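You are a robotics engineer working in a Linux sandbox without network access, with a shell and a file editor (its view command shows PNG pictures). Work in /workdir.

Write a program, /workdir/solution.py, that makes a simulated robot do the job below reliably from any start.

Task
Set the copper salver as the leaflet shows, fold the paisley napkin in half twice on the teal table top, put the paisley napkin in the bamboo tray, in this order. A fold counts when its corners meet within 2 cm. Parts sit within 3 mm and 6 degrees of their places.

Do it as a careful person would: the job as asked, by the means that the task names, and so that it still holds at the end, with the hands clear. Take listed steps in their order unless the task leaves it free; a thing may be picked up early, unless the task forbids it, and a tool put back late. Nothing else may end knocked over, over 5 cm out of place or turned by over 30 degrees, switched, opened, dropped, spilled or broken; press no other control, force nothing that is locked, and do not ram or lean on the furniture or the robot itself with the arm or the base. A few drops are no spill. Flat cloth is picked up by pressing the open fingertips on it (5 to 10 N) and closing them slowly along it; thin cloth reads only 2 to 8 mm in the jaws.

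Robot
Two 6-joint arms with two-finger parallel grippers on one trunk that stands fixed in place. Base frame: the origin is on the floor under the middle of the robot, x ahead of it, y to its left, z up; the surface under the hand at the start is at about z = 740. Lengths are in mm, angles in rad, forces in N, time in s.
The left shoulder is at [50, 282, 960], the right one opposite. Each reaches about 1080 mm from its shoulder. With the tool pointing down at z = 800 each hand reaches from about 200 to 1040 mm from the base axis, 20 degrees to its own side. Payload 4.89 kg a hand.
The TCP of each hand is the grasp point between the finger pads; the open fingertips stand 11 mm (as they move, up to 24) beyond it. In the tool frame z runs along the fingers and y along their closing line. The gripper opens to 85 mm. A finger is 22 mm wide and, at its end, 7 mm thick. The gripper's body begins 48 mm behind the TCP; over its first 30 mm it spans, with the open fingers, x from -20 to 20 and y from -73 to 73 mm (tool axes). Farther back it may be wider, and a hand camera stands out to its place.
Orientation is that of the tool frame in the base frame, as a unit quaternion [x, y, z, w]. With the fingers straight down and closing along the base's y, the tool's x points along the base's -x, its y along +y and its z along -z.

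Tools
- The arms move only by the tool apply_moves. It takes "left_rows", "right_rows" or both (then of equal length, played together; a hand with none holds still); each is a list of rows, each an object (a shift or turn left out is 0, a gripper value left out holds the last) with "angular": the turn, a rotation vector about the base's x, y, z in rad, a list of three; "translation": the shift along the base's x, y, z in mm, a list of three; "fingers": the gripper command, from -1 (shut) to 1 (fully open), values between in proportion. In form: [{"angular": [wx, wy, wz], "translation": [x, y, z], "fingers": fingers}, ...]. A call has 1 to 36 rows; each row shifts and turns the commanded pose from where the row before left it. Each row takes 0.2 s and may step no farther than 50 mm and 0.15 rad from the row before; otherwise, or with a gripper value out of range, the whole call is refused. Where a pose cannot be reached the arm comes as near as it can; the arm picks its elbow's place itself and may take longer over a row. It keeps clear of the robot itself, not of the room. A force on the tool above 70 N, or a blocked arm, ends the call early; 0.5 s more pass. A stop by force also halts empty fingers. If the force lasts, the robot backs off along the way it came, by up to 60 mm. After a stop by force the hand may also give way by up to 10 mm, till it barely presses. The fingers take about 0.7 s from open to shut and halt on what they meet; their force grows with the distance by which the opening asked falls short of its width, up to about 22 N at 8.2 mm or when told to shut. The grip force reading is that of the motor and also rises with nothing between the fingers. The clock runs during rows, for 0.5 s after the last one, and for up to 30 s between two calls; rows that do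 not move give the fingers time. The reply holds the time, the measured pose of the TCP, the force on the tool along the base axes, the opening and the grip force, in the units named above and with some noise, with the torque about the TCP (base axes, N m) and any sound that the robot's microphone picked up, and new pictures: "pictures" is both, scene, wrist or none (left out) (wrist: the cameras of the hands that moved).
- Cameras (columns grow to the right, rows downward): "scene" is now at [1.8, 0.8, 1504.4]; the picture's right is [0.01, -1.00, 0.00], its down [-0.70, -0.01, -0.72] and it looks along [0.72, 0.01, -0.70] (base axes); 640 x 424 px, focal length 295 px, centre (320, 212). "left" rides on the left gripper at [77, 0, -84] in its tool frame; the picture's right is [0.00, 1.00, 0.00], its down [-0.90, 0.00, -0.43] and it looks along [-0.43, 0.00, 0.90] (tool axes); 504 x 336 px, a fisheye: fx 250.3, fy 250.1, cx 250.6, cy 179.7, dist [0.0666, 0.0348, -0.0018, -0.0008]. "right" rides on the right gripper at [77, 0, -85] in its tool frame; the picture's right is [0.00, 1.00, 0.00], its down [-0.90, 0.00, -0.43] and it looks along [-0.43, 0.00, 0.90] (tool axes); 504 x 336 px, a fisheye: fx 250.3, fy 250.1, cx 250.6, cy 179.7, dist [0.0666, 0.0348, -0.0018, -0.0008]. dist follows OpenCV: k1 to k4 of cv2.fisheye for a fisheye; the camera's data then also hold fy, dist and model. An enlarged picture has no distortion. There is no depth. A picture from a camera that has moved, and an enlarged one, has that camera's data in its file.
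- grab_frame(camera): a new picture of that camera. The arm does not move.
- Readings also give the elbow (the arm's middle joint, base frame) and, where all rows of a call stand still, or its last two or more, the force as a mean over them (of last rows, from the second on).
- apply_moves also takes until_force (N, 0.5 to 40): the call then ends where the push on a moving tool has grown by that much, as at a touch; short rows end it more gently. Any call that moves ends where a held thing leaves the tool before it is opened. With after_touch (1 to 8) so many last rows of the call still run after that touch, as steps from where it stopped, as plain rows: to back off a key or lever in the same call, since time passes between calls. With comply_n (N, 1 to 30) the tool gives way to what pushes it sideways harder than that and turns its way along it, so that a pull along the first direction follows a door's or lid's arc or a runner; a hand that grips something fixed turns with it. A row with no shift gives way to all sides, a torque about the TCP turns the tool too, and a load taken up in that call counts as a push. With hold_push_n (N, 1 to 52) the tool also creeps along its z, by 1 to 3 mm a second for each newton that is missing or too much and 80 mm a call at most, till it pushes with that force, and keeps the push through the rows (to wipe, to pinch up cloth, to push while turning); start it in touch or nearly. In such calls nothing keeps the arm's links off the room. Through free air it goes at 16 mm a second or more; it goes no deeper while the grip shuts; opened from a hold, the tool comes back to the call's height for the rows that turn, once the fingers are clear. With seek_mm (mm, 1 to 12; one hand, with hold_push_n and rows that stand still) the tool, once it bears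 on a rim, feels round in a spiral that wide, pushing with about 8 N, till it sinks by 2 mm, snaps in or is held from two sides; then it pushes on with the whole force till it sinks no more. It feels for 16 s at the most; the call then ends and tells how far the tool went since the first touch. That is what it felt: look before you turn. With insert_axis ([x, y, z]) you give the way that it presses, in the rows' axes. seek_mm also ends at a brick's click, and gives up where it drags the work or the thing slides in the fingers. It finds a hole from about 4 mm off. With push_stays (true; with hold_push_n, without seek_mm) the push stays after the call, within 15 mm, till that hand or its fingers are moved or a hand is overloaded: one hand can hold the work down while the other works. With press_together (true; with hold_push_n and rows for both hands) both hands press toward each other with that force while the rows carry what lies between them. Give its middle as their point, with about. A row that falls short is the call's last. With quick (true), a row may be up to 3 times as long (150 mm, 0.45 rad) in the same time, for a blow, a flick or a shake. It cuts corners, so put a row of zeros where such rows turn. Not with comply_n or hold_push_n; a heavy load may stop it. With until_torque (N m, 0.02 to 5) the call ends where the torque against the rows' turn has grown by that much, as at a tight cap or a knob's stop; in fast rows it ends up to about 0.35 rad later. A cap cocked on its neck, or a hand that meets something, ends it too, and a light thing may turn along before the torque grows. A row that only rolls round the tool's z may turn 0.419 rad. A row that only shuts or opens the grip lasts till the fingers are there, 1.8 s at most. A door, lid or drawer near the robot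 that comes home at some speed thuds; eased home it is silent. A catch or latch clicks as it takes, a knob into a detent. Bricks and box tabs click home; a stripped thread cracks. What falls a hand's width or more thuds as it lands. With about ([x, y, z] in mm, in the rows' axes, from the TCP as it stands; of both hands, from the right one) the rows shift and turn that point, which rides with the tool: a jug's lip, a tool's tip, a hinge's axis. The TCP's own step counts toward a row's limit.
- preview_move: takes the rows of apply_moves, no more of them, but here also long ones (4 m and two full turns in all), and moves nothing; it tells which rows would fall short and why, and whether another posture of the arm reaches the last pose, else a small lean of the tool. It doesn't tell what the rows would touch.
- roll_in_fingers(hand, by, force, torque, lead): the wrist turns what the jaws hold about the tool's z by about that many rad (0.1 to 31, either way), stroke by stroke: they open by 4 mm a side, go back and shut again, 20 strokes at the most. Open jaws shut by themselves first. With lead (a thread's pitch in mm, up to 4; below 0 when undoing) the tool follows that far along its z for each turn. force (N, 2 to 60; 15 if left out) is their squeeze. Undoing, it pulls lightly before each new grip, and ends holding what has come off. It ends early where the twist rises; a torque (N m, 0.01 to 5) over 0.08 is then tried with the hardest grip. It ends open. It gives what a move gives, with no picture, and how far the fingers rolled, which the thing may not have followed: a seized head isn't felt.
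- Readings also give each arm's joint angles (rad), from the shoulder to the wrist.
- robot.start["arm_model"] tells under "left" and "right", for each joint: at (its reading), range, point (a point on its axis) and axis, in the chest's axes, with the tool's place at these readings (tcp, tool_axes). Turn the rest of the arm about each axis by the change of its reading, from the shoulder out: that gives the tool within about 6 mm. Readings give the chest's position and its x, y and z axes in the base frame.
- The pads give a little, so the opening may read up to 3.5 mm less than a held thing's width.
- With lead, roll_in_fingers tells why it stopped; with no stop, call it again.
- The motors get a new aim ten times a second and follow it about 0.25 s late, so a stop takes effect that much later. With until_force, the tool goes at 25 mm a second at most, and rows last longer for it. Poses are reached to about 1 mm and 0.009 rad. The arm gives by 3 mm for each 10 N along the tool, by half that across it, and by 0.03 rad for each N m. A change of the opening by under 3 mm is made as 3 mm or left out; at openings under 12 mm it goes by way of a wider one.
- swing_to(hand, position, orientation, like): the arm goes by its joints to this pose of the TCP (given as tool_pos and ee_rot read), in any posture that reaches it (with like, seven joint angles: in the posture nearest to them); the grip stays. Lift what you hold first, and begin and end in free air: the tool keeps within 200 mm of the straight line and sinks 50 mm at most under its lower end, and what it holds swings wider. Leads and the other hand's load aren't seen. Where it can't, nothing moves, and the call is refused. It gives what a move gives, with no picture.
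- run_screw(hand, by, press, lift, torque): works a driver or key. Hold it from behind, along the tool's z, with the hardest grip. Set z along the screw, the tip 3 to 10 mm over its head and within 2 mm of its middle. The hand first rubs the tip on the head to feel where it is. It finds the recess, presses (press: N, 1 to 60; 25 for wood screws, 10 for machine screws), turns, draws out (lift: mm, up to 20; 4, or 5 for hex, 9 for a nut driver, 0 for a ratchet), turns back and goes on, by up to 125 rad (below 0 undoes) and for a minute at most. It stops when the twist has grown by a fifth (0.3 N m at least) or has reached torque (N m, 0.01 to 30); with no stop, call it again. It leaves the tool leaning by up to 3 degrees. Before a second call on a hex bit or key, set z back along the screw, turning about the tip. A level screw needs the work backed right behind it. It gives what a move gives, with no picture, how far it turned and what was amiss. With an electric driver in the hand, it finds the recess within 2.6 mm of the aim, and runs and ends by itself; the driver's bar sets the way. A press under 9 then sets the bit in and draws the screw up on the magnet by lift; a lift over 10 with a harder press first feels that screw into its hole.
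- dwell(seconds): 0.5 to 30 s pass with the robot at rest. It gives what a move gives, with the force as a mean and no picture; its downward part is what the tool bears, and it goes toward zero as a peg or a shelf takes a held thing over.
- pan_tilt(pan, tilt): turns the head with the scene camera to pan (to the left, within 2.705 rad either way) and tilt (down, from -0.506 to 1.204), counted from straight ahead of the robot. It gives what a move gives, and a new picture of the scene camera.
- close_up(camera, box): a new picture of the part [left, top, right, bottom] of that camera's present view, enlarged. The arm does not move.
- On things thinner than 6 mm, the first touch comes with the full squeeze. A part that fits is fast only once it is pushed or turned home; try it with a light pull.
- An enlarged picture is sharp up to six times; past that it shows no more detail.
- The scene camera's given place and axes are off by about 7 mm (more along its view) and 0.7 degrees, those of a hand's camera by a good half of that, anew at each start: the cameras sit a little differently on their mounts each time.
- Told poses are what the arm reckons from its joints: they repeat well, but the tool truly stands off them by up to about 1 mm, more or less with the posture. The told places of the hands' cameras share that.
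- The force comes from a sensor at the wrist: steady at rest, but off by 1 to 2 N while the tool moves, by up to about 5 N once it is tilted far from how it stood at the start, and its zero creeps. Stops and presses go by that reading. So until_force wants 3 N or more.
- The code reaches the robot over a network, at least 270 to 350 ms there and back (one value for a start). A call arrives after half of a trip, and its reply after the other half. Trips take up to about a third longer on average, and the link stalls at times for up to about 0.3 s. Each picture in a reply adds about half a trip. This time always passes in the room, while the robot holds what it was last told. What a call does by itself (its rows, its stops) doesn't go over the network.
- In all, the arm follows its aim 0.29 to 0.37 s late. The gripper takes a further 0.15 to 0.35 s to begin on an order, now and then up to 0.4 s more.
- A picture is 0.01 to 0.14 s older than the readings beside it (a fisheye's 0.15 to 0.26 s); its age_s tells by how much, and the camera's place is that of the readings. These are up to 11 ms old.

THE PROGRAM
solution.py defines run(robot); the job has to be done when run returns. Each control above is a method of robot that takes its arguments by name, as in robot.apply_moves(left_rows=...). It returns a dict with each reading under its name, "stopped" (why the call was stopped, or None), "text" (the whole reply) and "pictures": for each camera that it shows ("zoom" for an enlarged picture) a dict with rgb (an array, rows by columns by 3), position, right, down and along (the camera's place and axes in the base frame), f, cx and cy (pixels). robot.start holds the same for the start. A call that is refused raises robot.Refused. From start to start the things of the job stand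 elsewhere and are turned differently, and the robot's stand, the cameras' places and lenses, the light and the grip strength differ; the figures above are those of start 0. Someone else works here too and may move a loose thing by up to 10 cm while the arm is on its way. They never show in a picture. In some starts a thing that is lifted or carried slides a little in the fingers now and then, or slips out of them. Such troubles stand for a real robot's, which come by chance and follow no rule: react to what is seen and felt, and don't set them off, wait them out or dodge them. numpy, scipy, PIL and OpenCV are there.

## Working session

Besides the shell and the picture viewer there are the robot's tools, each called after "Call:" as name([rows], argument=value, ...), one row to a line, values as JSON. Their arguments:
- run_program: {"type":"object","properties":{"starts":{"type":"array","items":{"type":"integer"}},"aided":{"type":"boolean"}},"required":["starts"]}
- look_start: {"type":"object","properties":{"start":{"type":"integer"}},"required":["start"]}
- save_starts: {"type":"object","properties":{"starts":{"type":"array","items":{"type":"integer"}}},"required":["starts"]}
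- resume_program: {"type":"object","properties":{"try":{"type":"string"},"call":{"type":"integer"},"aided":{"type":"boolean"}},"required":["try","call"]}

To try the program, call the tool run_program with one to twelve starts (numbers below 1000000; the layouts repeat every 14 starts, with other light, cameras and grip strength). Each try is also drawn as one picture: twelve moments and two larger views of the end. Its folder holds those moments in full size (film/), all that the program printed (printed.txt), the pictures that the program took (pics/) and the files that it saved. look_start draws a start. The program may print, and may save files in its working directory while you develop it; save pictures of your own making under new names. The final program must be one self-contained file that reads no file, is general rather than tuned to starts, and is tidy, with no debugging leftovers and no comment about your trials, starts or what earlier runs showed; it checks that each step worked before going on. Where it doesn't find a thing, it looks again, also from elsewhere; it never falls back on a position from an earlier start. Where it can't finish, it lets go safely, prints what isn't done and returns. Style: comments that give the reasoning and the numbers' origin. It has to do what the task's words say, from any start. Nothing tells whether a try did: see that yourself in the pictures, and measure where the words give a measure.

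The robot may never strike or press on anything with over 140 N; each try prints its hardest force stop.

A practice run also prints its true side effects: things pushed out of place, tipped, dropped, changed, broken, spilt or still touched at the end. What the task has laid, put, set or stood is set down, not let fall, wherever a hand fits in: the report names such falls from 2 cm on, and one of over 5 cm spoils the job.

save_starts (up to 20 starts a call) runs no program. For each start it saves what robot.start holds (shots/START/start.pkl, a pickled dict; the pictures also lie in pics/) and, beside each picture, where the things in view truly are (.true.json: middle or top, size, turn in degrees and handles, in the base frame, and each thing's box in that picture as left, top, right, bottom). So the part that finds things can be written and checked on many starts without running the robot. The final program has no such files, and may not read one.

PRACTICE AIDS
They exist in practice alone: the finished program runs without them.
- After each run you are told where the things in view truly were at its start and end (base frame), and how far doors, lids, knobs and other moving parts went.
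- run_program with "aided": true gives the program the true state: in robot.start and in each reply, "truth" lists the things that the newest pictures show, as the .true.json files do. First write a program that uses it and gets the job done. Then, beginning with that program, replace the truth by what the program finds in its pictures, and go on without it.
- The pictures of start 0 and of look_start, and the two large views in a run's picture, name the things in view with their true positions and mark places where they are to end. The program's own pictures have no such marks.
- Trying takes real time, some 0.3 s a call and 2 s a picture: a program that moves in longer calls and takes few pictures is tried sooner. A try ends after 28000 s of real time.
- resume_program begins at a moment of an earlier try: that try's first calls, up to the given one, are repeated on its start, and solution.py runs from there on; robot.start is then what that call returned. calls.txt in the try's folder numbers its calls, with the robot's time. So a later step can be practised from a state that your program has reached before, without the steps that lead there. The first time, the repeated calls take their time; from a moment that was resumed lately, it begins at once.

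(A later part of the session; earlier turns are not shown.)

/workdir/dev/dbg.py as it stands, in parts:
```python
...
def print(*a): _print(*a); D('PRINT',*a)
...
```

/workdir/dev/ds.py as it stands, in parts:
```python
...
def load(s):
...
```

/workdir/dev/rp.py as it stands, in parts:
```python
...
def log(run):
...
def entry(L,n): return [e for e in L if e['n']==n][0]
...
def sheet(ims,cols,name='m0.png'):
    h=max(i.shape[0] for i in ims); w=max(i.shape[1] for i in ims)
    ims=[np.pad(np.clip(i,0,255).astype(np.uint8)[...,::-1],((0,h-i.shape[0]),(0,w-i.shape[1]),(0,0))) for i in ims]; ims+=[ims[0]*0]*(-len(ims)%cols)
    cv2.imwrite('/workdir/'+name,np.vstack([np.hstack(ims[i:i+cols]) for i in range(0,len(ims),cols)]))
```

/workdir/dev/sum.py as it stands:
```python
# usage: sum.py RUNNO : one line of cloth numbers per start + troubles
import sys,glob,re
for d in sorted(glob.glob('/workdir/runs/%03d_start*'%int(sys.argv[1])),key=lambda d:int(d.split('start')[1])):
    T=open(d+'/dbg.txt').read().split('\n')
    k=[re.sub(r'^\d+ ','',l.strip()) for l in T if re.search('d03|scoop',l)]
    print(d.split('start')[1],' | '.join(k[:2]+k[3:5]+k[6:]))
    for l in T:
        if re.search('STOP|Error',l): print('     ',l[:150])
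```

Call:
run_program(starts=[19,49,50,51,52,53,54,55], aided=true)

```text
start 19: the program ran to its end; ended at 756 s after 360 calls; force stops 0; side effects: none; picture: runs/031_start19/film.png
truly, at the start (base frame, mm): glass holder middle [881.0, 468.0, 760.0], turned 50.0 degrees; guest glass middle [641.0, 350.0, 780.0], turned -92.0 degrees; glass holder middle [733.0, 305.0, 760.0], turned 88.0 degrees; guest glass middle [659.0, 516.0, 780.0], turned 135.0 degrees; sugar pot middle [742.0, 187.0, 760.0], turned -117.0 degrees; sugar pot lid middle [635.0, 200.0, 755.0], turned -88.0 degrees; paisley napkin middle [858.0, -87.0, 740.0], its own corners [[676.0, 85.0, 741.0], [690.0, -259.0, 741.0], [1031.0, -251.0, 741.0], [1017.0, 92.0, 741.0]], 100% lying open; teal table top top [963.0, -50.0, 740.0], turned -90.0 degrees; guest basket top [783.0, -419.0, 745.0], turned -91.0 degrees; copper salver middle [878.0, 280.0, 746.0], turned -90.0 degrees; bamboo tray middle [783.0, -419.0, 754.0], turned -91.0 degrees
truly, at the end (base frame, mm): glass holder middle [847.0, 315.0, 764.0], turned -92.0 degrees; guest glass middle [849.0, 235.0, 794.0], turned -102.0 degrees; glass holder middle [848.0, 225.0, 764.0], turned -88.0 degrees; guest glass middle [848.0, 325.0, 794.0], turned 112.0 degrees; sugar pot middle [916.0, 280.0, 764.0], turned -113.0 degrees; sugar pot lid middle [916.0, 280.0, 792.0], turned -75.0 degrees; paisley napkin middle [784.0, -417.0, 749.0], its own corners [[862.0, -504.0, 748.0], [859.0, -498.0, 747.0], [868.0, -498.0, 746.0], [863.0, -493.0, 749.0]], 26% lying open; teal table top top [963.0, -50.0, 740.0], turned -90.0 degrees; guest basket top [783.0, -419.0, 745.0], turned -91.0 degrees; bamboo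 tray middle [783.0, -419.0, 754.0], turned -91.0 degrees
Again: the lid slipped out of the fingers
Again: the glass holder is no longer where it was seen
Again: the glass holder does not sit as it should
Done: the salver is set and the napkin lies folded twice in the tray.

start 49: the program ran to its end; ended at 638 s after 306 calls; force stops 0; side effects: none; picture: runs/031_start49/film.png
truly, at the start (base frame, mm): glass holder middle [840.0, 344.0, 760.0], turned 57.0 degrees; guest glass middle [735.0, 287.0, 780.0], turned 101.0 degrees; glass holder middle [782.0, 180.0, 760.0], turned 93.0 degrees; guest glass middle [703.0, 195.0, 780.0], turned 4.0 degrees; sugar pot middle [795.0, 90.0, 760.0], turned -89.0 degrees; sugar pot lid middle [706.0, 84.0, 755.0], turned 101.0 degrees; paisley napkin middle [853.0, -172.0, 740.0], its own corners [[674.0, 3.0, 741.0], [682.0, -341.0, 741.0], [1023.0, -339.0, 741.0], [1015.0, 4.0, 741.0]], 100% lying open; teal table top top [1013.0, -150.0, 740.0], turned -90.0 degrees; guest basket top [883.0, -508.0, 745.0], turned -93.0 degrees; copper salver middle [928.0, 180.0, 746.0], turned -90.0 degrees
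truly, at the end (base frame, mm): glass holder middle [897.0, 215.0, 764.0], turned -91.0 degrees; guest glass middle [897.0, 225.0, 794.0], turned 97.0 degrees; glass holder middle [896.0, 125.0, 764.0], turned -91.0 degrees; guest glass middle [896.0, 135.0, 794.0], turned 3.0 degrees; sugar pot middle [964.0, 179.0, 764.0], turned -80.0 degrees; sugar pot lid middle [965.0, 180.0, 792.0], turned 110.0 degrees; paisley napkin middle [883.0, -511.0, 749.0], its own corners [[959.0, -599.0, 748.0], [953.0, -596.0, 747.0], [962.0, -597.0, 746.0], [955.0, -597.0, 749.0]], 27% lying open; teal table top top [1013.0, -150.0, 740.0], turned -90.0 degrees; guest basket top [883.0, -508.0, 745.0], turned -93.0 degrees
Again: the glass holder is no longer where it was seen
Done: the salver is set and the napkin lies folded twice in the tray.

start 50: the program ran to its end; ended at 607 s after 286 calls; force stops 0; side effects: none; picture: runs/031_start50/film.png
truly, at the start (base frame, mm): glass holder middle [850.0, 386.0, 760.0], turned 134.0 degrees; guest glass middle [683.0, 355.0, 780.0], turned -88.0 degrees; glass holder middle [695.0, 191.0, 760.0], turned 89.0 degrees; guest glass middle [713.0, 88.0, 780.0], turned -1.0 degrees; sugar pot middle [605.0, 250.0, 760.0], turned -120.0 degrees; sugar pot lid middle [637.0, 105.0, 755.0], turned -88.0 degrees; paisley napkin middle [840.0, -158.0, 740.0], its own corners [[664.0, 20.0, 741.0], [666.0, -324.0, 741.0], [1007.0, -328.0, 741.0], [1005.0, 15.0, 741.0]], 100% lying open; teal table top top [963.0, -150.0, 740.0], turned -90.0 degrees; guest basket top [871.0, -462.0, 745.0], turned -90.0 degrees; copper salver middle [878.0, 180.0, 746.0], turned -90.0 degrees; bamboo tray middle [871.0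, -462.0, 754.0], turned -90.0 degrees
truly, at the end (base frame, mm): glass holder middle [847.0, 215.0, 764.0], turned -91.0 degrees; guest glass middle [848.0, 225.0, 794.0], turned -98.0 degrees; glass holder middle [847.0, 126.0, 764.0], turned -91.0 degrees; guest glass middle [847.0, 136.0, 794.0], turned 2.0 degrees; sugar pot middle [915.0, 180.0, 764.0], turned -125.0 degrees; sugar pot lid middle [916.0, 180.0, 792.0], turned -78.0 degrees; paisley napkin middle [873.0, -460.0, 749.0], its own corners [[954.0, -545.0, 748.0], [953.0, -540.0, 747.0], [955.0, -541.0, 746.0], [949.0, -536.0, 749.0]], 27% lying open; teal table top top [963.0, -150.0, 740.0], turned -90.0 degrees; guest basket top [871.0, -462.0, 745.0], turned -90.0 degrees
Done: the salver is set and the napkin lies folded twice in the tray.

start 51: the program ran to its end; ended at 760 s after 332 calls; force stops 0; side effects: none; picture: runs/031_start51/film.png
truly, at the start (base frame, mm): glass holder middle [867.0, 338.0, 760.0], turned 56.0 degrees; guest glass middle [669.0, 267.0, 780.0], turned -84.0 degrees; glass holder middle [750.0, 181.0, 760.0], turned 92.0 degrees; guest glass middle [653.0, 358.0, 780.0], turned 156.0 degrees; sugar pot middle [649.0, 180.0, 760.0], turned -82.0 degrees; sugar pot lid middle [650.0, 65.0, 755.0], turned 54.0 degrees; paisley napkin middle [851.0, -175.0, 740.0], its own corners [[683.0, 11.0, 741.0], [670.0, -333.0, 741.0], [1011.0, -353.0, 741.0], [1024.0, -9.0, 741.0]], 100% lying open; teal table top top [963.0, -150.0, 740.0], turned -90.0 degrees; guest basket top [839.0, -517.0, 745.0], turned -94.0 degrees; bamboo tray middle [839.0, -517.0, 754.0], turned -94.0 degrees
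truly, at the end (base frame, mm): glass holder middle [847.0, 216.0, 764.0], turned -92.0 degrees; guest glass middle [848.0, 135.0, 794.0], turned -90.0 degrees; glass holder middle [848.0, 125.0, 764.0], turned -88.0 degrees; guest glass middle [848.0, 225.0, 794.0], turned 146.0 degrees; sugar pot middle [915.0, 180.0, 764.0], turned -82.0 degrees; sugar pot lid middle [916.0, 180.0, 792.0], turned 73.0 degrees; paisley napkin middle [842.0, -517.0, 749.0], its own corners [[917.0, -606.0, 748.0], [922.0, -598.0, 748.0], [922.0, -601.0, 746.0], [916.0, -591.0, 750.0]], 27% lying open; teal table top top [963.0, -150.0, 740.0], turned -90.0 degrees; guest basket top [839.0, -517.0, 745.0], turned -94.0 degrees; bamboo tray middle [839.0, -517.0, 754.0], turned -94.0 degrees
Again: the glass is no longer where it was seen
Done: the salver is set and the napkin lies folded twice in the tray.

start 52: the program ran to its end; ended at 1133 s after 549 calls; force stops 0; side effects: none; picture: runs/031_start52/film.png
truly, at the start (base frame, mm): glass holder middle [786.0, 558.0, 760.0], turned -169.0 degrees; guest glass middle [700.0, 456.0, 780.0], turned 104.0 degrees; glass holder middle [771.0, 351.0, 760.0], turned 91.0 degrees; guest glass middle [687.0, 372.0, 780.0], turned -85.0 degrees; sugar pot middle [767.0, 257.0, 760.0], turned 94.0 degrees; sugar pot lid middle [681.0, 287.0, 755.0], turned -115.0 degrees; paisley napkin middle [880.0, 20.0, 740.0], its own corners [[705.0, 199.0, 741.0], [705.0, -144.0, 741.0], [1046.0, -151.0, 741.0], [1046.0, 192.0, 741.0]], 100% lying open; teal table top top [1013.0, 50.0, 740.0], turned -90.0 degrees; guest basket top [913.0, -329.0, 745.0], turned -79.0 degrees; bamboo tray middle [913.0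, -329.0, 754.0], turned -79.0 degrees
truly, at the end (base frame, mm): glass holder middle [897.0, 416.0, 764.0], turned -91.0 degrees; guest glass middle [898.0, 334.0, 794.0], turned 95.0 degrees; glass holder middle [897.0, 325.0, 764.0], turned -90.0 degrees; guest glass middle [721.0, 308.0, 764.0], turned -149.0 degrees; sugar pot middle [965.0, 380.0, 764.0], turned 104.0 degrees; sugar pot lid middle [965.0, 380.0, 792.0], turned -110.0 degrees; paisley napkin middle [880.0, 20.0, 740.0], its own corners [[705.0, 199.0, 741.0], [705.0, -144.0, 741.0], [1046.0, -151.0, 741.0], [1046.0, 192.0, 741.0]], 100% lying open; teal table top top [1013.0, 50.0, 740.0], turned -90.0 degrees; guest basket top [913.0, -329.0, 745.0], turned -79.0 degrees
Again: the sugar pot is no longer where it was seen
Again: the glass slipped out of the fingers
Again: no loose glass was found
Again: no loose glass was found
Again: no loose glass was found
Again: no loose glass was found
Again: no loose glass was found
Again: no loose glass was found
Again: no loose glass was found
Again: no loose glass was found
Stopped, as no loose glass was found. Not done: set the salver; fold the napkin in half; fold it in half again; put it in the tray.

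start 53: the program ran to its end; ended at 644 s after 302 calls; force stops 0; side effects: none; picture: runs/031_start53/film.png
truly, at the start (base frame, mm): glass holder middle [687.0, 423.0, 760.0], turned 91.0 degrees; guest glass middle [826.0, 379.0, 780.0], turned 127.0 degrees; glass holder middle [670.0, 179.0, 760.0], turned 77.0 degrees; guest glass middle [721.0, 315.0, 780.0], turned -89.0 degrees; sugar pot middle [735.0, 83.0, 760.0], turned -92.0 degrees; sugar pot lid middle [648.0, 69.0, 755.0], turned -90.0 degrees; paisley napkin middle [819.0, -131.0, 740.0], its own corners [[630.0, 33.0, 741.0], [658.0, -309.0, 741.0], [999.0, -288.0, 741.0], [971.0, 54.0, 741.0]], 100% lying open; teal table top top [963.0, -150.0, 740.0], turned -90.0 degrees; guest basket top [791.0, -551.0, 745.0], turned -100.0 degrees; bamboo tray middle [791.0, -551.0, 754.0], turned -100.0 degrees
truly, at the end (base frame, mm): glass holder middle [847.0, 216.0, 764.0], turned -91.0 degrees; guest glass middle [848.0, 226.0, 794.0], turned 117.0 degrees; glass holder middle [847.0, 125.0, 764.0], turned -92.0 degrees; guest glass middle [848.0, 135.0, 794.0], turned -104.0 degrees; sugar pot middle [916.0, 180.0, 764.0], turned -82.0 degrees; sugar pot lid middle [916.0, 180.0, 792.0], turned -75.0 degrees; paisley napkin middle [791.0, -550.0, 749.0], its own corners [[852.0, -645.0, 748.0], [855.0, -641.0, 748.0], [862.0, -643.0, 746.0], [852.0, -642.0, 751.0]], 27% lying open; teal table top top [963.0, -150.0, 740.0], turned -90.0 degrees; guest basket top [791.0, -551.0, 745.0], turned -100.0 degrees; bamboo tray middle [791.0, -551.0, 754.0], turned -100.0 degrees
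Again: the glass holder is no longer where it was seen
Done: the salver is set and the napkin lies folded twice in the tray.

start 54: the program ran to its end; ended at 819 s after 394 calls; force stops 0; side effects: none; picture: runs/031_start54/film.png
truly, at the start (base frame, mm): glass holder middle [813.0, 332.0, 760.0], turned 154.0 degrees; guest glass middle [792.0, 436.0, 780.0], turned 169.0 degrees; glass holder middle [735.0, 219.0, 760.0], turned 89.0 degrees; guest glass middle [645.0, 157.0, 780.0], turned -143.0 degrees; sugar pot middle [738.0, 95.0, 760.0], turned 10.0 degrees; sugar pot lid middle [688.0, 311.0, 755.0], turned 112.0 degrees; paisley napkin middle [854.0, -165.0, 740.0], its own corners [[674.0, 9.0, 741.0], [683.0, -334.0, 741.0], [1025.0, -332.0, 741.0], [1016.0, 11.0, 741.0]], 100% lying open; teal table top top [963.0, -150.0, 740.0], turned -90.0 degrees; guest basket top [831.0, -522.0, 745.0], turned -110.0 degrees; bamboo tray middle [831.0, -522.0, 754.0], turned -110.0 degrees; copper salver middle [878.0, 180.0, 746.0], turned -90.0 degrees
truly, at the end (base frame, mm): glass holder middle [847.0, 215.0, 764.0], turned -91.0 degrees; guest glass middle [848.0, 225.0, 794.0], turned 154.0 degrees; glass holder middle [848.0, 126.0, 764.0], turned -91.0 degrees; guest glass middle [848.0, 136.0, 794.0], turned -144.0 degrees; sugar pot middle [915.0, 179.0, 764.0], turned 20.0 degrees; sugar pot lid middle [916.0, 179.0, 792.0], turned 102.0 degrees; paisley napkin middle [835.0, -522.0, 750.0], its own corners [[876.0, -630.0, 749.0], [875.0, -624.0, 747.0], [884.0, -627.0, 746.0], [878.0, -626.0, 749.0]], 27% lying open; teal table top top [963.0, -150.0, 740.0], turned -90.0 degrees; guest basket top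 [831.0, -522.0, 745.0], turned -110.0 degrees; bamboo tray middle [831.0, -522.0, 754.0], turned -110.0 degrees
Again: the glass holder does not sit as it should
Again: the glass does not go into its seat
Done: the salver is set and the napkin lies folded twice in the tray.

start 55: the program ran to its end; ended at 646 s after 305 calls; force stops 0; side effects: none; picture: runs/031_start55/film.png
truly, at the start (base frame, mm): glass holder middle [893.0, 524.0, 760.0], turned 155.0 degrees; guest glass middle [688.0, 351.0, 780.0], turned -88.0 degrees; glass holder middle [792.0, 409.0, 760.0], turned 171.0 degrees; guest glass middle [730.0, 264.0, 780.0], turned 105.0 degrees; sugar pot middle [788.0, 170.0, 760.0], turned -106.0 degrees; sugar pot lid middle [697.0, 166.0, 755.0], turned -118.0 degrees; paisley napkin middle [889.0, -87.0, 740.0], its own corners [[711.0, 89.0, 741.0], [717.0, -254.0, 741.0], [1058.0, -255.0, 741.0], [1052.0, 88.0, 741.0]], 100% lying open; teal table top top [1013.0, -50.0, 740.0], turned -90.0 degrees; guest basket top [930.0, -466.0, 745.0], turned -95.0 degrees
truly, at the end (base frame, mm): glass holder middle [897.0, 315.0, 764.0], turned -91.0 degrees; guest glass middle [898.0, 325.0, 794.0], turned -93.0 degrees; glass holder middle [898.0, 225.0, 764.0], turned -89.0 degrees; guest glass middle [898.0, 235.0, 794.0], turned 107.0 degrees; sugar pot middle [964.0, 279.0, 764.0], turned -96.0 degrees; sugar pot lid middle [964.0, 279.0, 792.0], turned -105.0 degrees; paisley napkin middle [935.0, -466.0, 749.0], its own corners [[1011.0, -557.0, 748.0], [1010.0, -551.0, 747.0], [1008.0, -553.0, 746.0], [1007.0, -544.0, 751.0]], 27% lying open; teal table top top [1013.0, -50.0, 740.0], turned -90.0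 degrees; guest basket top [930.0, -466.0, 745.0], turned -95.0 degrees
Again: the lid is no longer where it was seen
Done: the salver is set and the napkin lies folded twice in the tray.
```

```bash
cd /workdir; python3 dev/sum.py 31; echo; grep -n -B12 -A6 'slipped' runs/031_start52/dbg.txt | cut -c1-170; echo; grep -B22 'does not' runs/031_start54/dbg.txt | cut -c1-150 | grep -v fit_salver
```

```text
19 scoop [1.6, 1.6] | d03 [0,-4] d12 [-12,4] | scoop [1.9, 1.9] | d03 [8,1] d12 [-2,-11] d32 [-3,-6] MAX 11 | scoop [3.7] | d03 [-1,-11] d12 [-9,0] d32 [-5,5] MAX 11
      64 STOP stopped in row 4 (left hand): the held thing left the tool; the commanded pose is now the  set_all/set_part/put/carry/shift_held/move/play
      339 STOP stopped in row 3 (right hand): the held thing left the tool; the commanded pose is now the lay_in_tray/turn_left/drag/rise/move/play
49 scoop [1.6, 1.6] | d03 [4,-6] d12 [-12,1] | scoop [2.4, 1.9] | d03 [2,5] d12 [0,-11] d32 [5,-7] MAX 11 | scoop [3.5] | d03 [4,-2] d12 [-9,1] d32 [-7,0] MAX 9
50 scoop [1.6, 1.9] | d03 [6,-3] d12 [-4,4] | scoop [2.9, 1.9] | d03 [1,8] d12 [-3,-4] d32 [1,-8] MAX 9 | scoop [4.5] | d03 [5,-9] d12 [-2,1] d32 [-6,5] MAX 10
51 scoop [1.7, 1.7] | d03 [1,-1] d12 [-3,7] | scoop [2.7, 2.0] | d03 [5,3] d12 [-6,-4] d32 [-3,-8] MAX 9 | scoop [4.1] | d03 [1,-15] d12 [0,3] d32 [-6,10] MAX 15
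52 
      166 STOP stopped in row 5 (left hand): the held thing left the tool; the commanded pose is now the  set_all/set_part/put/carry/shift_held/move/play
53 scoop [1.7, 1.7] | d03 [1,-2] d12 [-9,3] | scoop [2.3, 2.0] | d03 [-2,3] d12 [-2,-9] d32 [7,-12] MAX 15 | scoop [3.5] | d03 [0,-3] d12 [-7,2] d32 [-10,1] MAX 11
54 scoop [1.5, 1.5] | d03 [-1,-3] d12 [-13,3] | scoop [2.4, 2.0] | d03 [0,1] d12 [-1,-13] d32 [9,-9] MAX 13 | scoop [3.6] | d03 [-2,-4] d12 [-9,3] d32 [-6,1] MAX 10
55 scoop [1.5, 2.0] | d03 [2,1] d12 [1,6] | scoop [2.8, 2.0] | d03 [6,6] d12 [-6,0] d32 [-5,-4] MAX 9 | scoop [4.0] | d03 [4,-13] d12 [2,2] d32 [-1,9] MAX 14

68-147 fit_salver measure_salver 0.72 [928.8 379.4] -0.36 ERR [ 0.8 -0.6]
69-147 fit_salver seek_salver 0.72 [928.8 379.4] -0.36 ERR [ 0.8 -0.6]
70-148 fit_standing inspect glass holder 0.74 [897.98 425.5  784.  ] tilt 0. ERR [0.82 0.2  0.  ] 0 cpu 0.1
71-150 fit_salver measure_salver 0.73 [929.2 379.5] -0.36 ERR [ 1.2 -0.5]
72-150 fit_salver seek_salver 0.73 [929.2 379.5] -0.36 ERR [ 1.2 -0.5]
73-156 survey glass [700.  456.5] None glass [687.  371.5] None
74-156 grip [0.52 0.  ] [0.44 0.  ]
75-158 fit_standing recheck glass 0.59 [687.3 372.4 820. ] tilt 0. ERR [0.3 0.4 0. ] 0 cpu 0.2
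76-160 fit_standing recheck glass 0.53 [687.4 372.4 820. ] tilt 0. ERR [0.4 0.4 0. ] 0 cpu 0.1
77-163 fit_standing recheck glass 0.45 [687.4 372.2 820. ] tilt 0. ERR [0.4 0.2 0. ] 0 cpu 0.2
78-165 carry 45 45 45 45 45 79
79-166 STOP stopped in row 5 (left hand): the held thing left the tool; the commanded pose is now the  set_all/set_part/put/carry/shift_held/move/play
80:PRINT Again: the glass slipped out of the fingers
81-170 fit_salver measure_salver 0.73 [929.3 379.5] -0.36 ERR [ 1.3 -0.5]
82-170 fit_salver seek_salver 0.73 [929.3 379.5] -0.36 ERR [ 1.3 -0.5]
83-190 fit_leaning examine glass 0.35 [885.31 433.9  812.5 ] tilt 57.58 ERR [185.31 -22.1   -7.5 ] 0 cpu 3.3
84-190 fit_leaning examine glass 0.21 [894.   331.91 794.5 ] tilt 37.47 ERR [173.    23.91  -9.5 ] 87 cpu 3.2
85-190 fit_standing examine glass 0.07 [886.09 421.07 820.  ] tilt 0. ERR [186.09 -34.93   0.  ] 0 cpu 0.1
86-190 fit_standing examine glass 0.11 [883.6  334.24 820.  ] tilt 0. ERR [162.6   26.24  16.  ] 87 cpu 0.1

104 fit_standing inspect glass holder 0.69 [847.11 135.68 784.  ] tilt 0. ERR [1.11 0.38 0.  ] 0 cpu 0.1
112 survey glass holder [823.  326.9] 152 glass [646.  155.9] None glass [792.  434.9] None
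114 fit_standing recheck glass holder 0.56 [822.6 327.9 780. ] tilt 0. ERR [ 1.24 -0.02  0.  ] 0 cpu 0.1
114 grip [-0.35  0.  ] [1.65 0.  ]
116 fit_standing recheck glass holder 0.62 [823.1 327.7 780. ] tilt 0. ERR [ 1.74 -0.22  0.  ] 0 cpu 0.2
118 fit_standing recheck glass holder 0.67 [823.1 327.9 780. ] tilt 0. ERR [ 1.74 -0.02  0.  ] 0 cpu 0.1
121 fit_standing recheck glass holder 0.76 [823.1 327.9 780. ] tilt 0. ERR [ 1.74 -0.02  0.  ] 0 cpu 0.1
123 carry 41 42 42 42 42 42 42
126 fit_held measure_held glass holder 0.56 [848.56 225.19 821.4 ] tilt 0.41 ERR [ 0.59  0.94 -0.6 ] 1 cpu 0.6
127 aligned [-0.27 -0.36 37.1 ] [0. 0.]
129 lower True [-0.17 -0.56  0.2 ] True
134 fit_standing inspect glass holder 0.64 [848.44 224.84 784.  ] tilt 0. ERR [0.79 0.56 0.  ] 0 cpu 0.1
140 fit_leaning examine glass holder 0.51 [848.23 224.92 783.4 ] tilt 0.43 ERR [ 0.58  0.65 -0.6 ] 0 cpu 2.1
140 fit_standing examine glass holder 0.29 [849.61 226.49 780.  ] tilt 0. ERR [ 1.96  2.21 -4.  ] 0 cpu 0.1
140 fit_standing examine glass holder 0.49 [848.13 224.93 784.  ] tilt 0. ERR [0.48 0.65 0.  ] 0 cpu 0.0
PRINT Again: the glass holder does not sit as it should
--
211 aligned [ 0.28  1.84 35.89] [1.1  1.91]
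214 fit_held measure_held glass 0.36 [848.81 137.48 862.79] tilt 0.23 ERR [2.81 3.48 0.79] 6 cpu 0.5
215 lower False [ 0.38  1.94 35.59] False
217 fit_held measure_held glass 0.36 [848.51 137.48 870.19] tilt 0.23 ERR [2.51 3.48 1.19] 6 cpu 0.5
218 aligned [-1.32 -1.86 36.69] [-1.1  -1.91]
221 fit_held measure_held glass 0.36 [846.93 133.68 864.09] tilt 0.34 ERR [2.93 3.68 1.09] 6 cpu 0.5
222 lower False [-1.32 -1.96 35.89] False
224 fit_held measure_held glass 0.37 [846.81 133.78 869.89] tilt 0.23 ERR [2.81 3.78 0.89] 6 cpu 0.5
225 aligned [-1.22  1.54 35.69] [-1.1   1.91]
228 fit_held measure_held glass 0.36 [847.03 136.88 863.49] tilt 0.34 ERR [3.03 3.88 0.49] 6 cpu 0.5
229 lower False [-1.22  1.54 35.79] False
231 fit_held measure_held glass 0.36 [846.91 136.88 869.69] tilt 0.23 ERR [2.91 3.88 0.69] 6 cpu 0.6
232 aligned [ 0.78 -1.86 35.49] [ 1.1  -1.91]
235 fit_held measure_held glass 0.36 [848.71 133.88 864.09] tilt 0.69 ERR [2.71 3.88 1.09] 6 cpu 0.5
236 lower False [ 0.24 -1.56 36.09] False
237 carry 75 73 41 41 41 42
239 fit_held measure_held glass 0.37 [643.99 156.95 863.71] tilt 1.95 ERR [ 0.99  4.95 -1.29] 5 cpu 0.5
240 aligned [ 3.2  -0.02 43.67] (0, 0)
242 lower True [3.3  0.18 0.77] True
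PRINT Again: the glass does not go into its seat
```

```bash
cd /workdir; grep -A14 '^140 fit_standing examine glass holder 0.49' runs/031_start54/dbg.txt | cut -c1-150 | grep -v fit_salver;  grep -E '^(18[0-9]|19[0-9]|20[0-9]) ' runs/031_start54/dbg.txt | cut -c1-150 | grep -v fit_salver; grep -B7 -A3 'does not sit' runs/031_start19/dbg.txt | cut -c1-150| grep -v fit_salver; cat > /tmp/a.py <<'EOF'
exec(open('/workdir/dev/rp.py').read())
ims=[]
L=log('031_start54')
for n in (134,214,217): ims.append(cv2.resize(entry(L,n)['pic']['rgb'],(400,400),interpolation=cv2.INTER_AREA))
print([t for t in entry(L,134)['truth'] if 'holder' in t['name']])
L=log('031_start52')
for n in (163,172,174): 
    ims.append(cv2.resize(entry(L,n)['pic']['rgb'],None,fx=.8,fy=.8,interpolation=cv2.INTER_AREA)); print([(t['centre'],t['yaw'],t['tilt']) for t in entry(L,n)['truth'] if t['name']=='guest glass'])
sheet(ims,3)
EOF
python3 /tmp/a.py
```

```text
140 fit_standing examine glass holder 0.49 [848.13 224.93 784.  ] tilt 0. ERR [0.48 0.65 0.  ] 0 cpu 0.0
PRINT Again: the glass holder does not sit as it should
142 fit_standing recheck glass holder 0.6 [848.13 224.73 784.  ] tilt 0. ERR [0.48 0.45 0.  ] 0 cpu 0.1
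142 grip [-1.4  0. ] [-1.33  0.  ]
144 fit_standing recheck glass holder 0.74 [848.23 224.23 784.  ] tilt 0. ERR [ 0.58 -0.05  0.  ] 0 cpu 0.1
146 fit_standing recheck glass holder 0.72 [848.33 224.33 784.  ] tilt 0. ERR [0.68 0.05 0.  ] 0 cpu 0.1
149 fit_standing recheck glass holder 0.67 [848.53 224.13 784.  ] tilt 0. ERR [ 0.88 -0.15  0.  ] 0 cpu 0.1
151 carry 42
154 fit_held measure_held glass holder 0.59 [849.67 225.41 822.39] tilt 0.57 ERR [ 1.5   0.11 -0.61] 1 cpu 0.5
155 aligned [-0.57 -0.43 38.6 ] [0. 0.]
157 lower True [-0.47 -0.63  0.2 ] True
162 fit_standing inspect glass holder 0.63 [847.58 224.87 784.  ] tilt 0. ERR [1.42 0.58 0.  ] 0 cpu 0.1
182 fit_held measure_held glass 0.36 [847.73 136.07 900.7 ] tilt 2.79 ERR [0.73 4.07 0.7 ] 6 cpu 0.5
183 aligned [-0.22  0.58 66.89] [0. 0.]
186 fit_held measure_held glass 0.36 [847.93 135.95 863.79] tilt 0.36 ERR [2.93 2.95 0.79] 6 cpu 0.5
187 lower False [-0.12  0.78 35.49] False
189 fit_held measure_held glass 0.36 [848.01 136.25 868.99] tilt 0.26 ERR [ 3.01  3.25 -0.01] 6 cpu 0.6
190 aligned [-0.42 -0.12 35.79] [0. 0.]
193 fit_held measure_held glass 0.36 [848.01 135.18 863.29] tilt 0.23 ERR [3.01 3.18 0.29] 6 cpu 0.6
194 lower False [-0.22 -0.36 36.29] False
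196 fit_held measure_held glass 0.37 [847.91 135.38 870.39] tilt 0.23 ERR [2.91 3.38 0.39] 6 cpu 0.6
197 aligned [ 1.58  0.14 36.29] [2.2 0. ]
200 fit_held measure_held glass 0.36 [849.61 135.18 863.49] tilt 0.23 ERR [2.61 3.18 0.49] 6 cpu 0.6
201 lower False [ 1.38 -0.46 35.99] False
203 fit_held measure_held glass 0.37 [849.51 135.08 869.79] tilt 0.23 ERR [2.51 3.08 0.79] 6 cpu 0.5
204 aligned [-2.56 -0.06 36.19] [-2.2  0. ]
207 fit_held measure_held glass 0.36 [845.83 135.28 863.99] tilt 0.34 ERR [ 2.83  3.28 -0.01] 6 cpu 0.5
208 lower False [-2.56  0.24 35.89] False
164 lower True [ 0.03 -0.35  2.81] True
169 fit_standing inspect glass holder 0.83 [848.06 325.04 784.  ] tilt 0. ERR [ 1.28 -0.09  0.  ] 0 cpu 0.1
175 fit_leaning examine glass holder 0.53 [847.63 325.37 784.6 ] tilt 0.61 ERR [0.86 0.24 0.6 ] 0 cpu 1.7
175 fit_standing examine glass holder 0.24 [848.19 323.92 780.  ] tilt 0. ERR [ 1.41 -1.21 -4.  ] 0 cpu 0.1
175 fit_standing examine glass holder 0.48 [847.73 325.38 784.  ] tilt 0. ERR [0.96 0.25 0.  ] 0 cpu 0.0
PRINT Again: the glass holder does not sit as it should
177 fit_standing recheck glass holder 0.58 [847.53 325.27 784.6 ] tilt 0.61 ERR [0.76 0.14 0.6 ] 0 cpu 0.1
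177 grip [1.75 0.01] [1.94 0.  ]
179 fit_standing recheck glass holder 0.79 [847.43 324.87 784.6 ] tilt 0.61 ERR [ 0.66 -0.26  0.6 ] 0 cpu 0.1
[{'name': 'glass holder', 'centre': [847.0, 215.0, 764.0], 'size': [71.0, 52.0, 40.0], 'yaw': -94.0, 'tilt': 0, 'foot_top_z': [744.0, 784.0]}, {'name': 'glass holder', 'centre': [846.0, 126.0, 764.0], 'size': [71.0, 52.0, 40.0], 'yaw': -90.0, 'tilt': 0, 'foot_top_z': [744.0, 784.0]}]
[([700.0, 456.0, 780.0], 104.0, 0), ([687.0, 372.0, 780.0], -85.0, 0)]
[([700.0, 456.0, 780.0], 104.0, 0), ([721.0, 308.0, 764.0], -149.0, 87)]
[([700.0, 456.0, 780.0], 104.0, 0), ([721.0, 308.0, 764.0], -149.0, 87)]
```

View /workdir/m0.png

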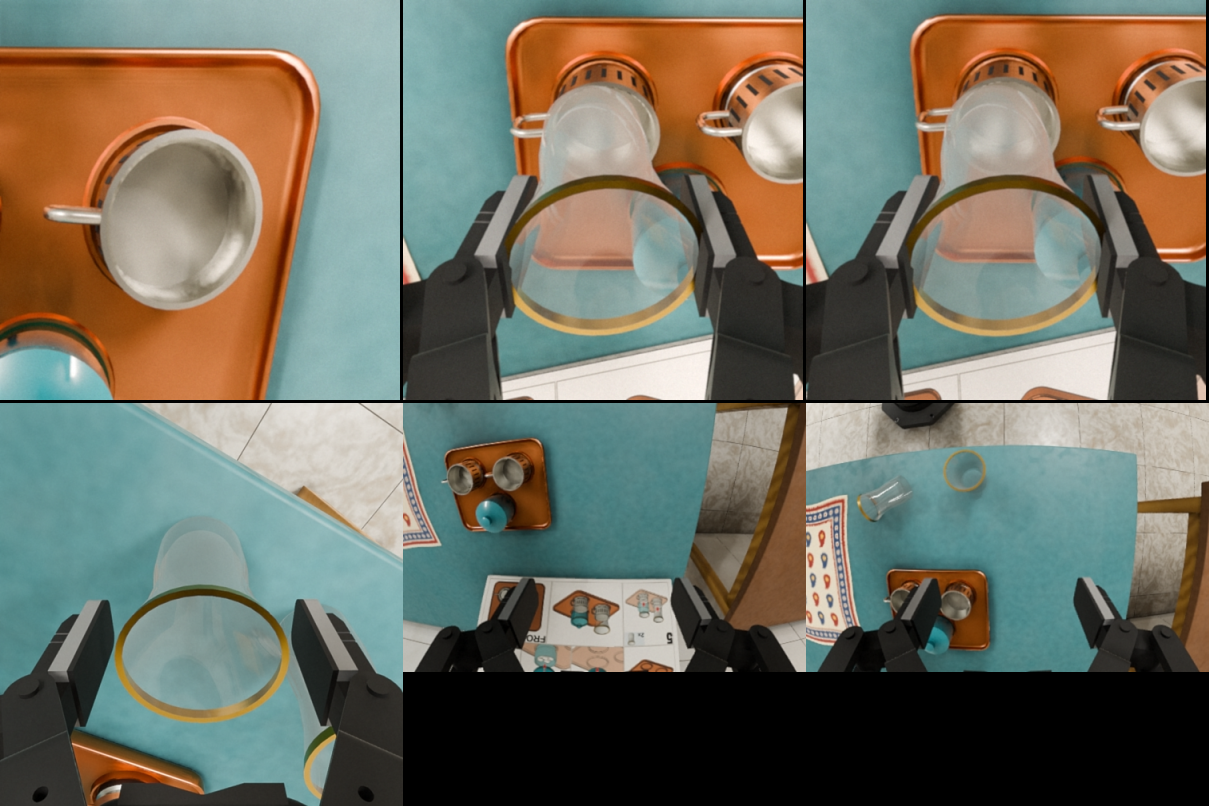

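```bash
cd /workdir; grep -l -i -e 'slipped' -e 'left the tool' runs/01[5-9]*/printed.txt runs/02[07]*/printed.txt runs/031*/printed.txt 2>/dev/null; cat > /tmp/a.py <<'EOF'
exec(open('/workdir/dev/rp.py').read())
import re
for d in sorted(glob.glob('/workdir/runs/0*')):
    if not os.path.exists(d+'/dbg.txt'): continue
    T=open(d+'/dbg.txt').read().split('\n')
    for i,l in enumerate(T):
        if 'left the tool' in l and 'set_part' in l:
            n=int(l.split()[0]); L=pickle.load(open(d+'/log.pkl','rb'))
            b=[e for e in L if e['n']<n][-1]; kind=re.search('the (.*) slipped',T[i+1]); nm={'lid':'sugar pot lid','glass':'guest glass'}.get(kind[1],kind[1]) if kind else None
            print(d[-12:],l[:30],T[i-1][:50],nm,'before',[t['centre'] for t in b['truth'] or [] if t['name']==nm],'after',{(*t['centre'],t['tilt']) for e in L if n<e['n']<n+14 for t in e['truth'] or [] if t['name']==nm})
    sl=[l for l in T if 'fit_held' in l and 'ERR' in l]
    big=[(l.split()[0],l.split('measure_held')[1].split()[0:2],l.split(']')[-1].split()[0]) for l in sl if float(l.split(']')[-1].split()[0])>2]
    if big: print('   ',d[-12:],'tilted in jaws',big[:3])
EOF
python3 /tmp/a.py; ls -d runs/019* runs/020* runs/027* runs/031* | wc -l
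```

```text
runs/015_start0/printed.txt
runs/016_start11/printed.txt
runs/016_start12/printed.txt
runs/016_start7/printed.txt
runs/031_start19/printed.txt
runs/031_start52/printed.txt
    s/020_start1 tilted in jaws [('154', ['glass', '0.44'], '3')]
    s/020_start8 tilted in jaws [('52', ['sugar', 'pot'], '9')]
/031_start19 64 STOP stopped in row 4 (left 63 carry 30 30 30 30 30 30 62 62 sugar pot lid before [[635.0, 200.0, 755.0]] after {(644.0, 201.0, 755.0, 0)}
/031_start52 166 STOP stopped in row 5 (lef 165 carry 45 45 45 45 45 79 guest glass before [[700.0, 456.0, 780.0], [687.0, 372.0, 780.0]] after {(700.0, 456.0, 780.0, 0), (721.0, 308.0, 764.0, 87)}
    /031_start54 tilted in jaws [('182', ['glass', '0.36'], '6'), ('186', ['glass', '0.36'], '6'), ('189', ['glass', '0.36'], '6')]
29
```

```bash
cd /workdir; ls; ls src dev; wc -l src/*.py; cat dev/mk.sh
```

```text
dev
m0.png
m1.png
m2.png
pics
runs
shots
solution.py
src
start0
dev:
best0.npy
best1.npy
best10.npy
best11.npy
best12.npy
best13.npy
best2.npy
best3.npy
best4.npy
best5.npy
best6.npy
best7.npy
best8.npy
best9.npy
cl.py
clh.py
dbg.py
ds.py
e1.py
e2.py
e3.py
e4.py
e5.py
e6.py
err0.npy
err1.npy
err10.npy
err11.npy
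err12.npy
err13.npy
err2.npy
err3.npy
err4.npy
err5.npy
err6.npy
err7.npy
err8.npy
err9.npy
f1.py
f2.py
full.py
geo.py
lay.py
lib0.py
mk.sh
mont.py
multi.py
p1.py
rp.py
show.py
sum.py
t1.py
var.py
x1.py
x2.py
x3.py
x4.py
x4run.py
xh.py

src:
a_head.py
b_view.py
c_find.py
d_rig.py
e_tea.py
f_cloth.py
z_run.py
   91 src/a_head.py
  261 src/b_view.py
  180 src/c_find.py
  199 src/d_rig.py
  417 src/e_tea.py
  390 src/f_cloth.py
   71 src/z_run.py
 1609 total
#!/bin/sh
# usage: dev/mk.sh [extra dev files]  -> solution.py
cd /workdir; cat src/*.py "$@" > solution.py; python3 -c "import solution"; rm -rf __pycache__
```

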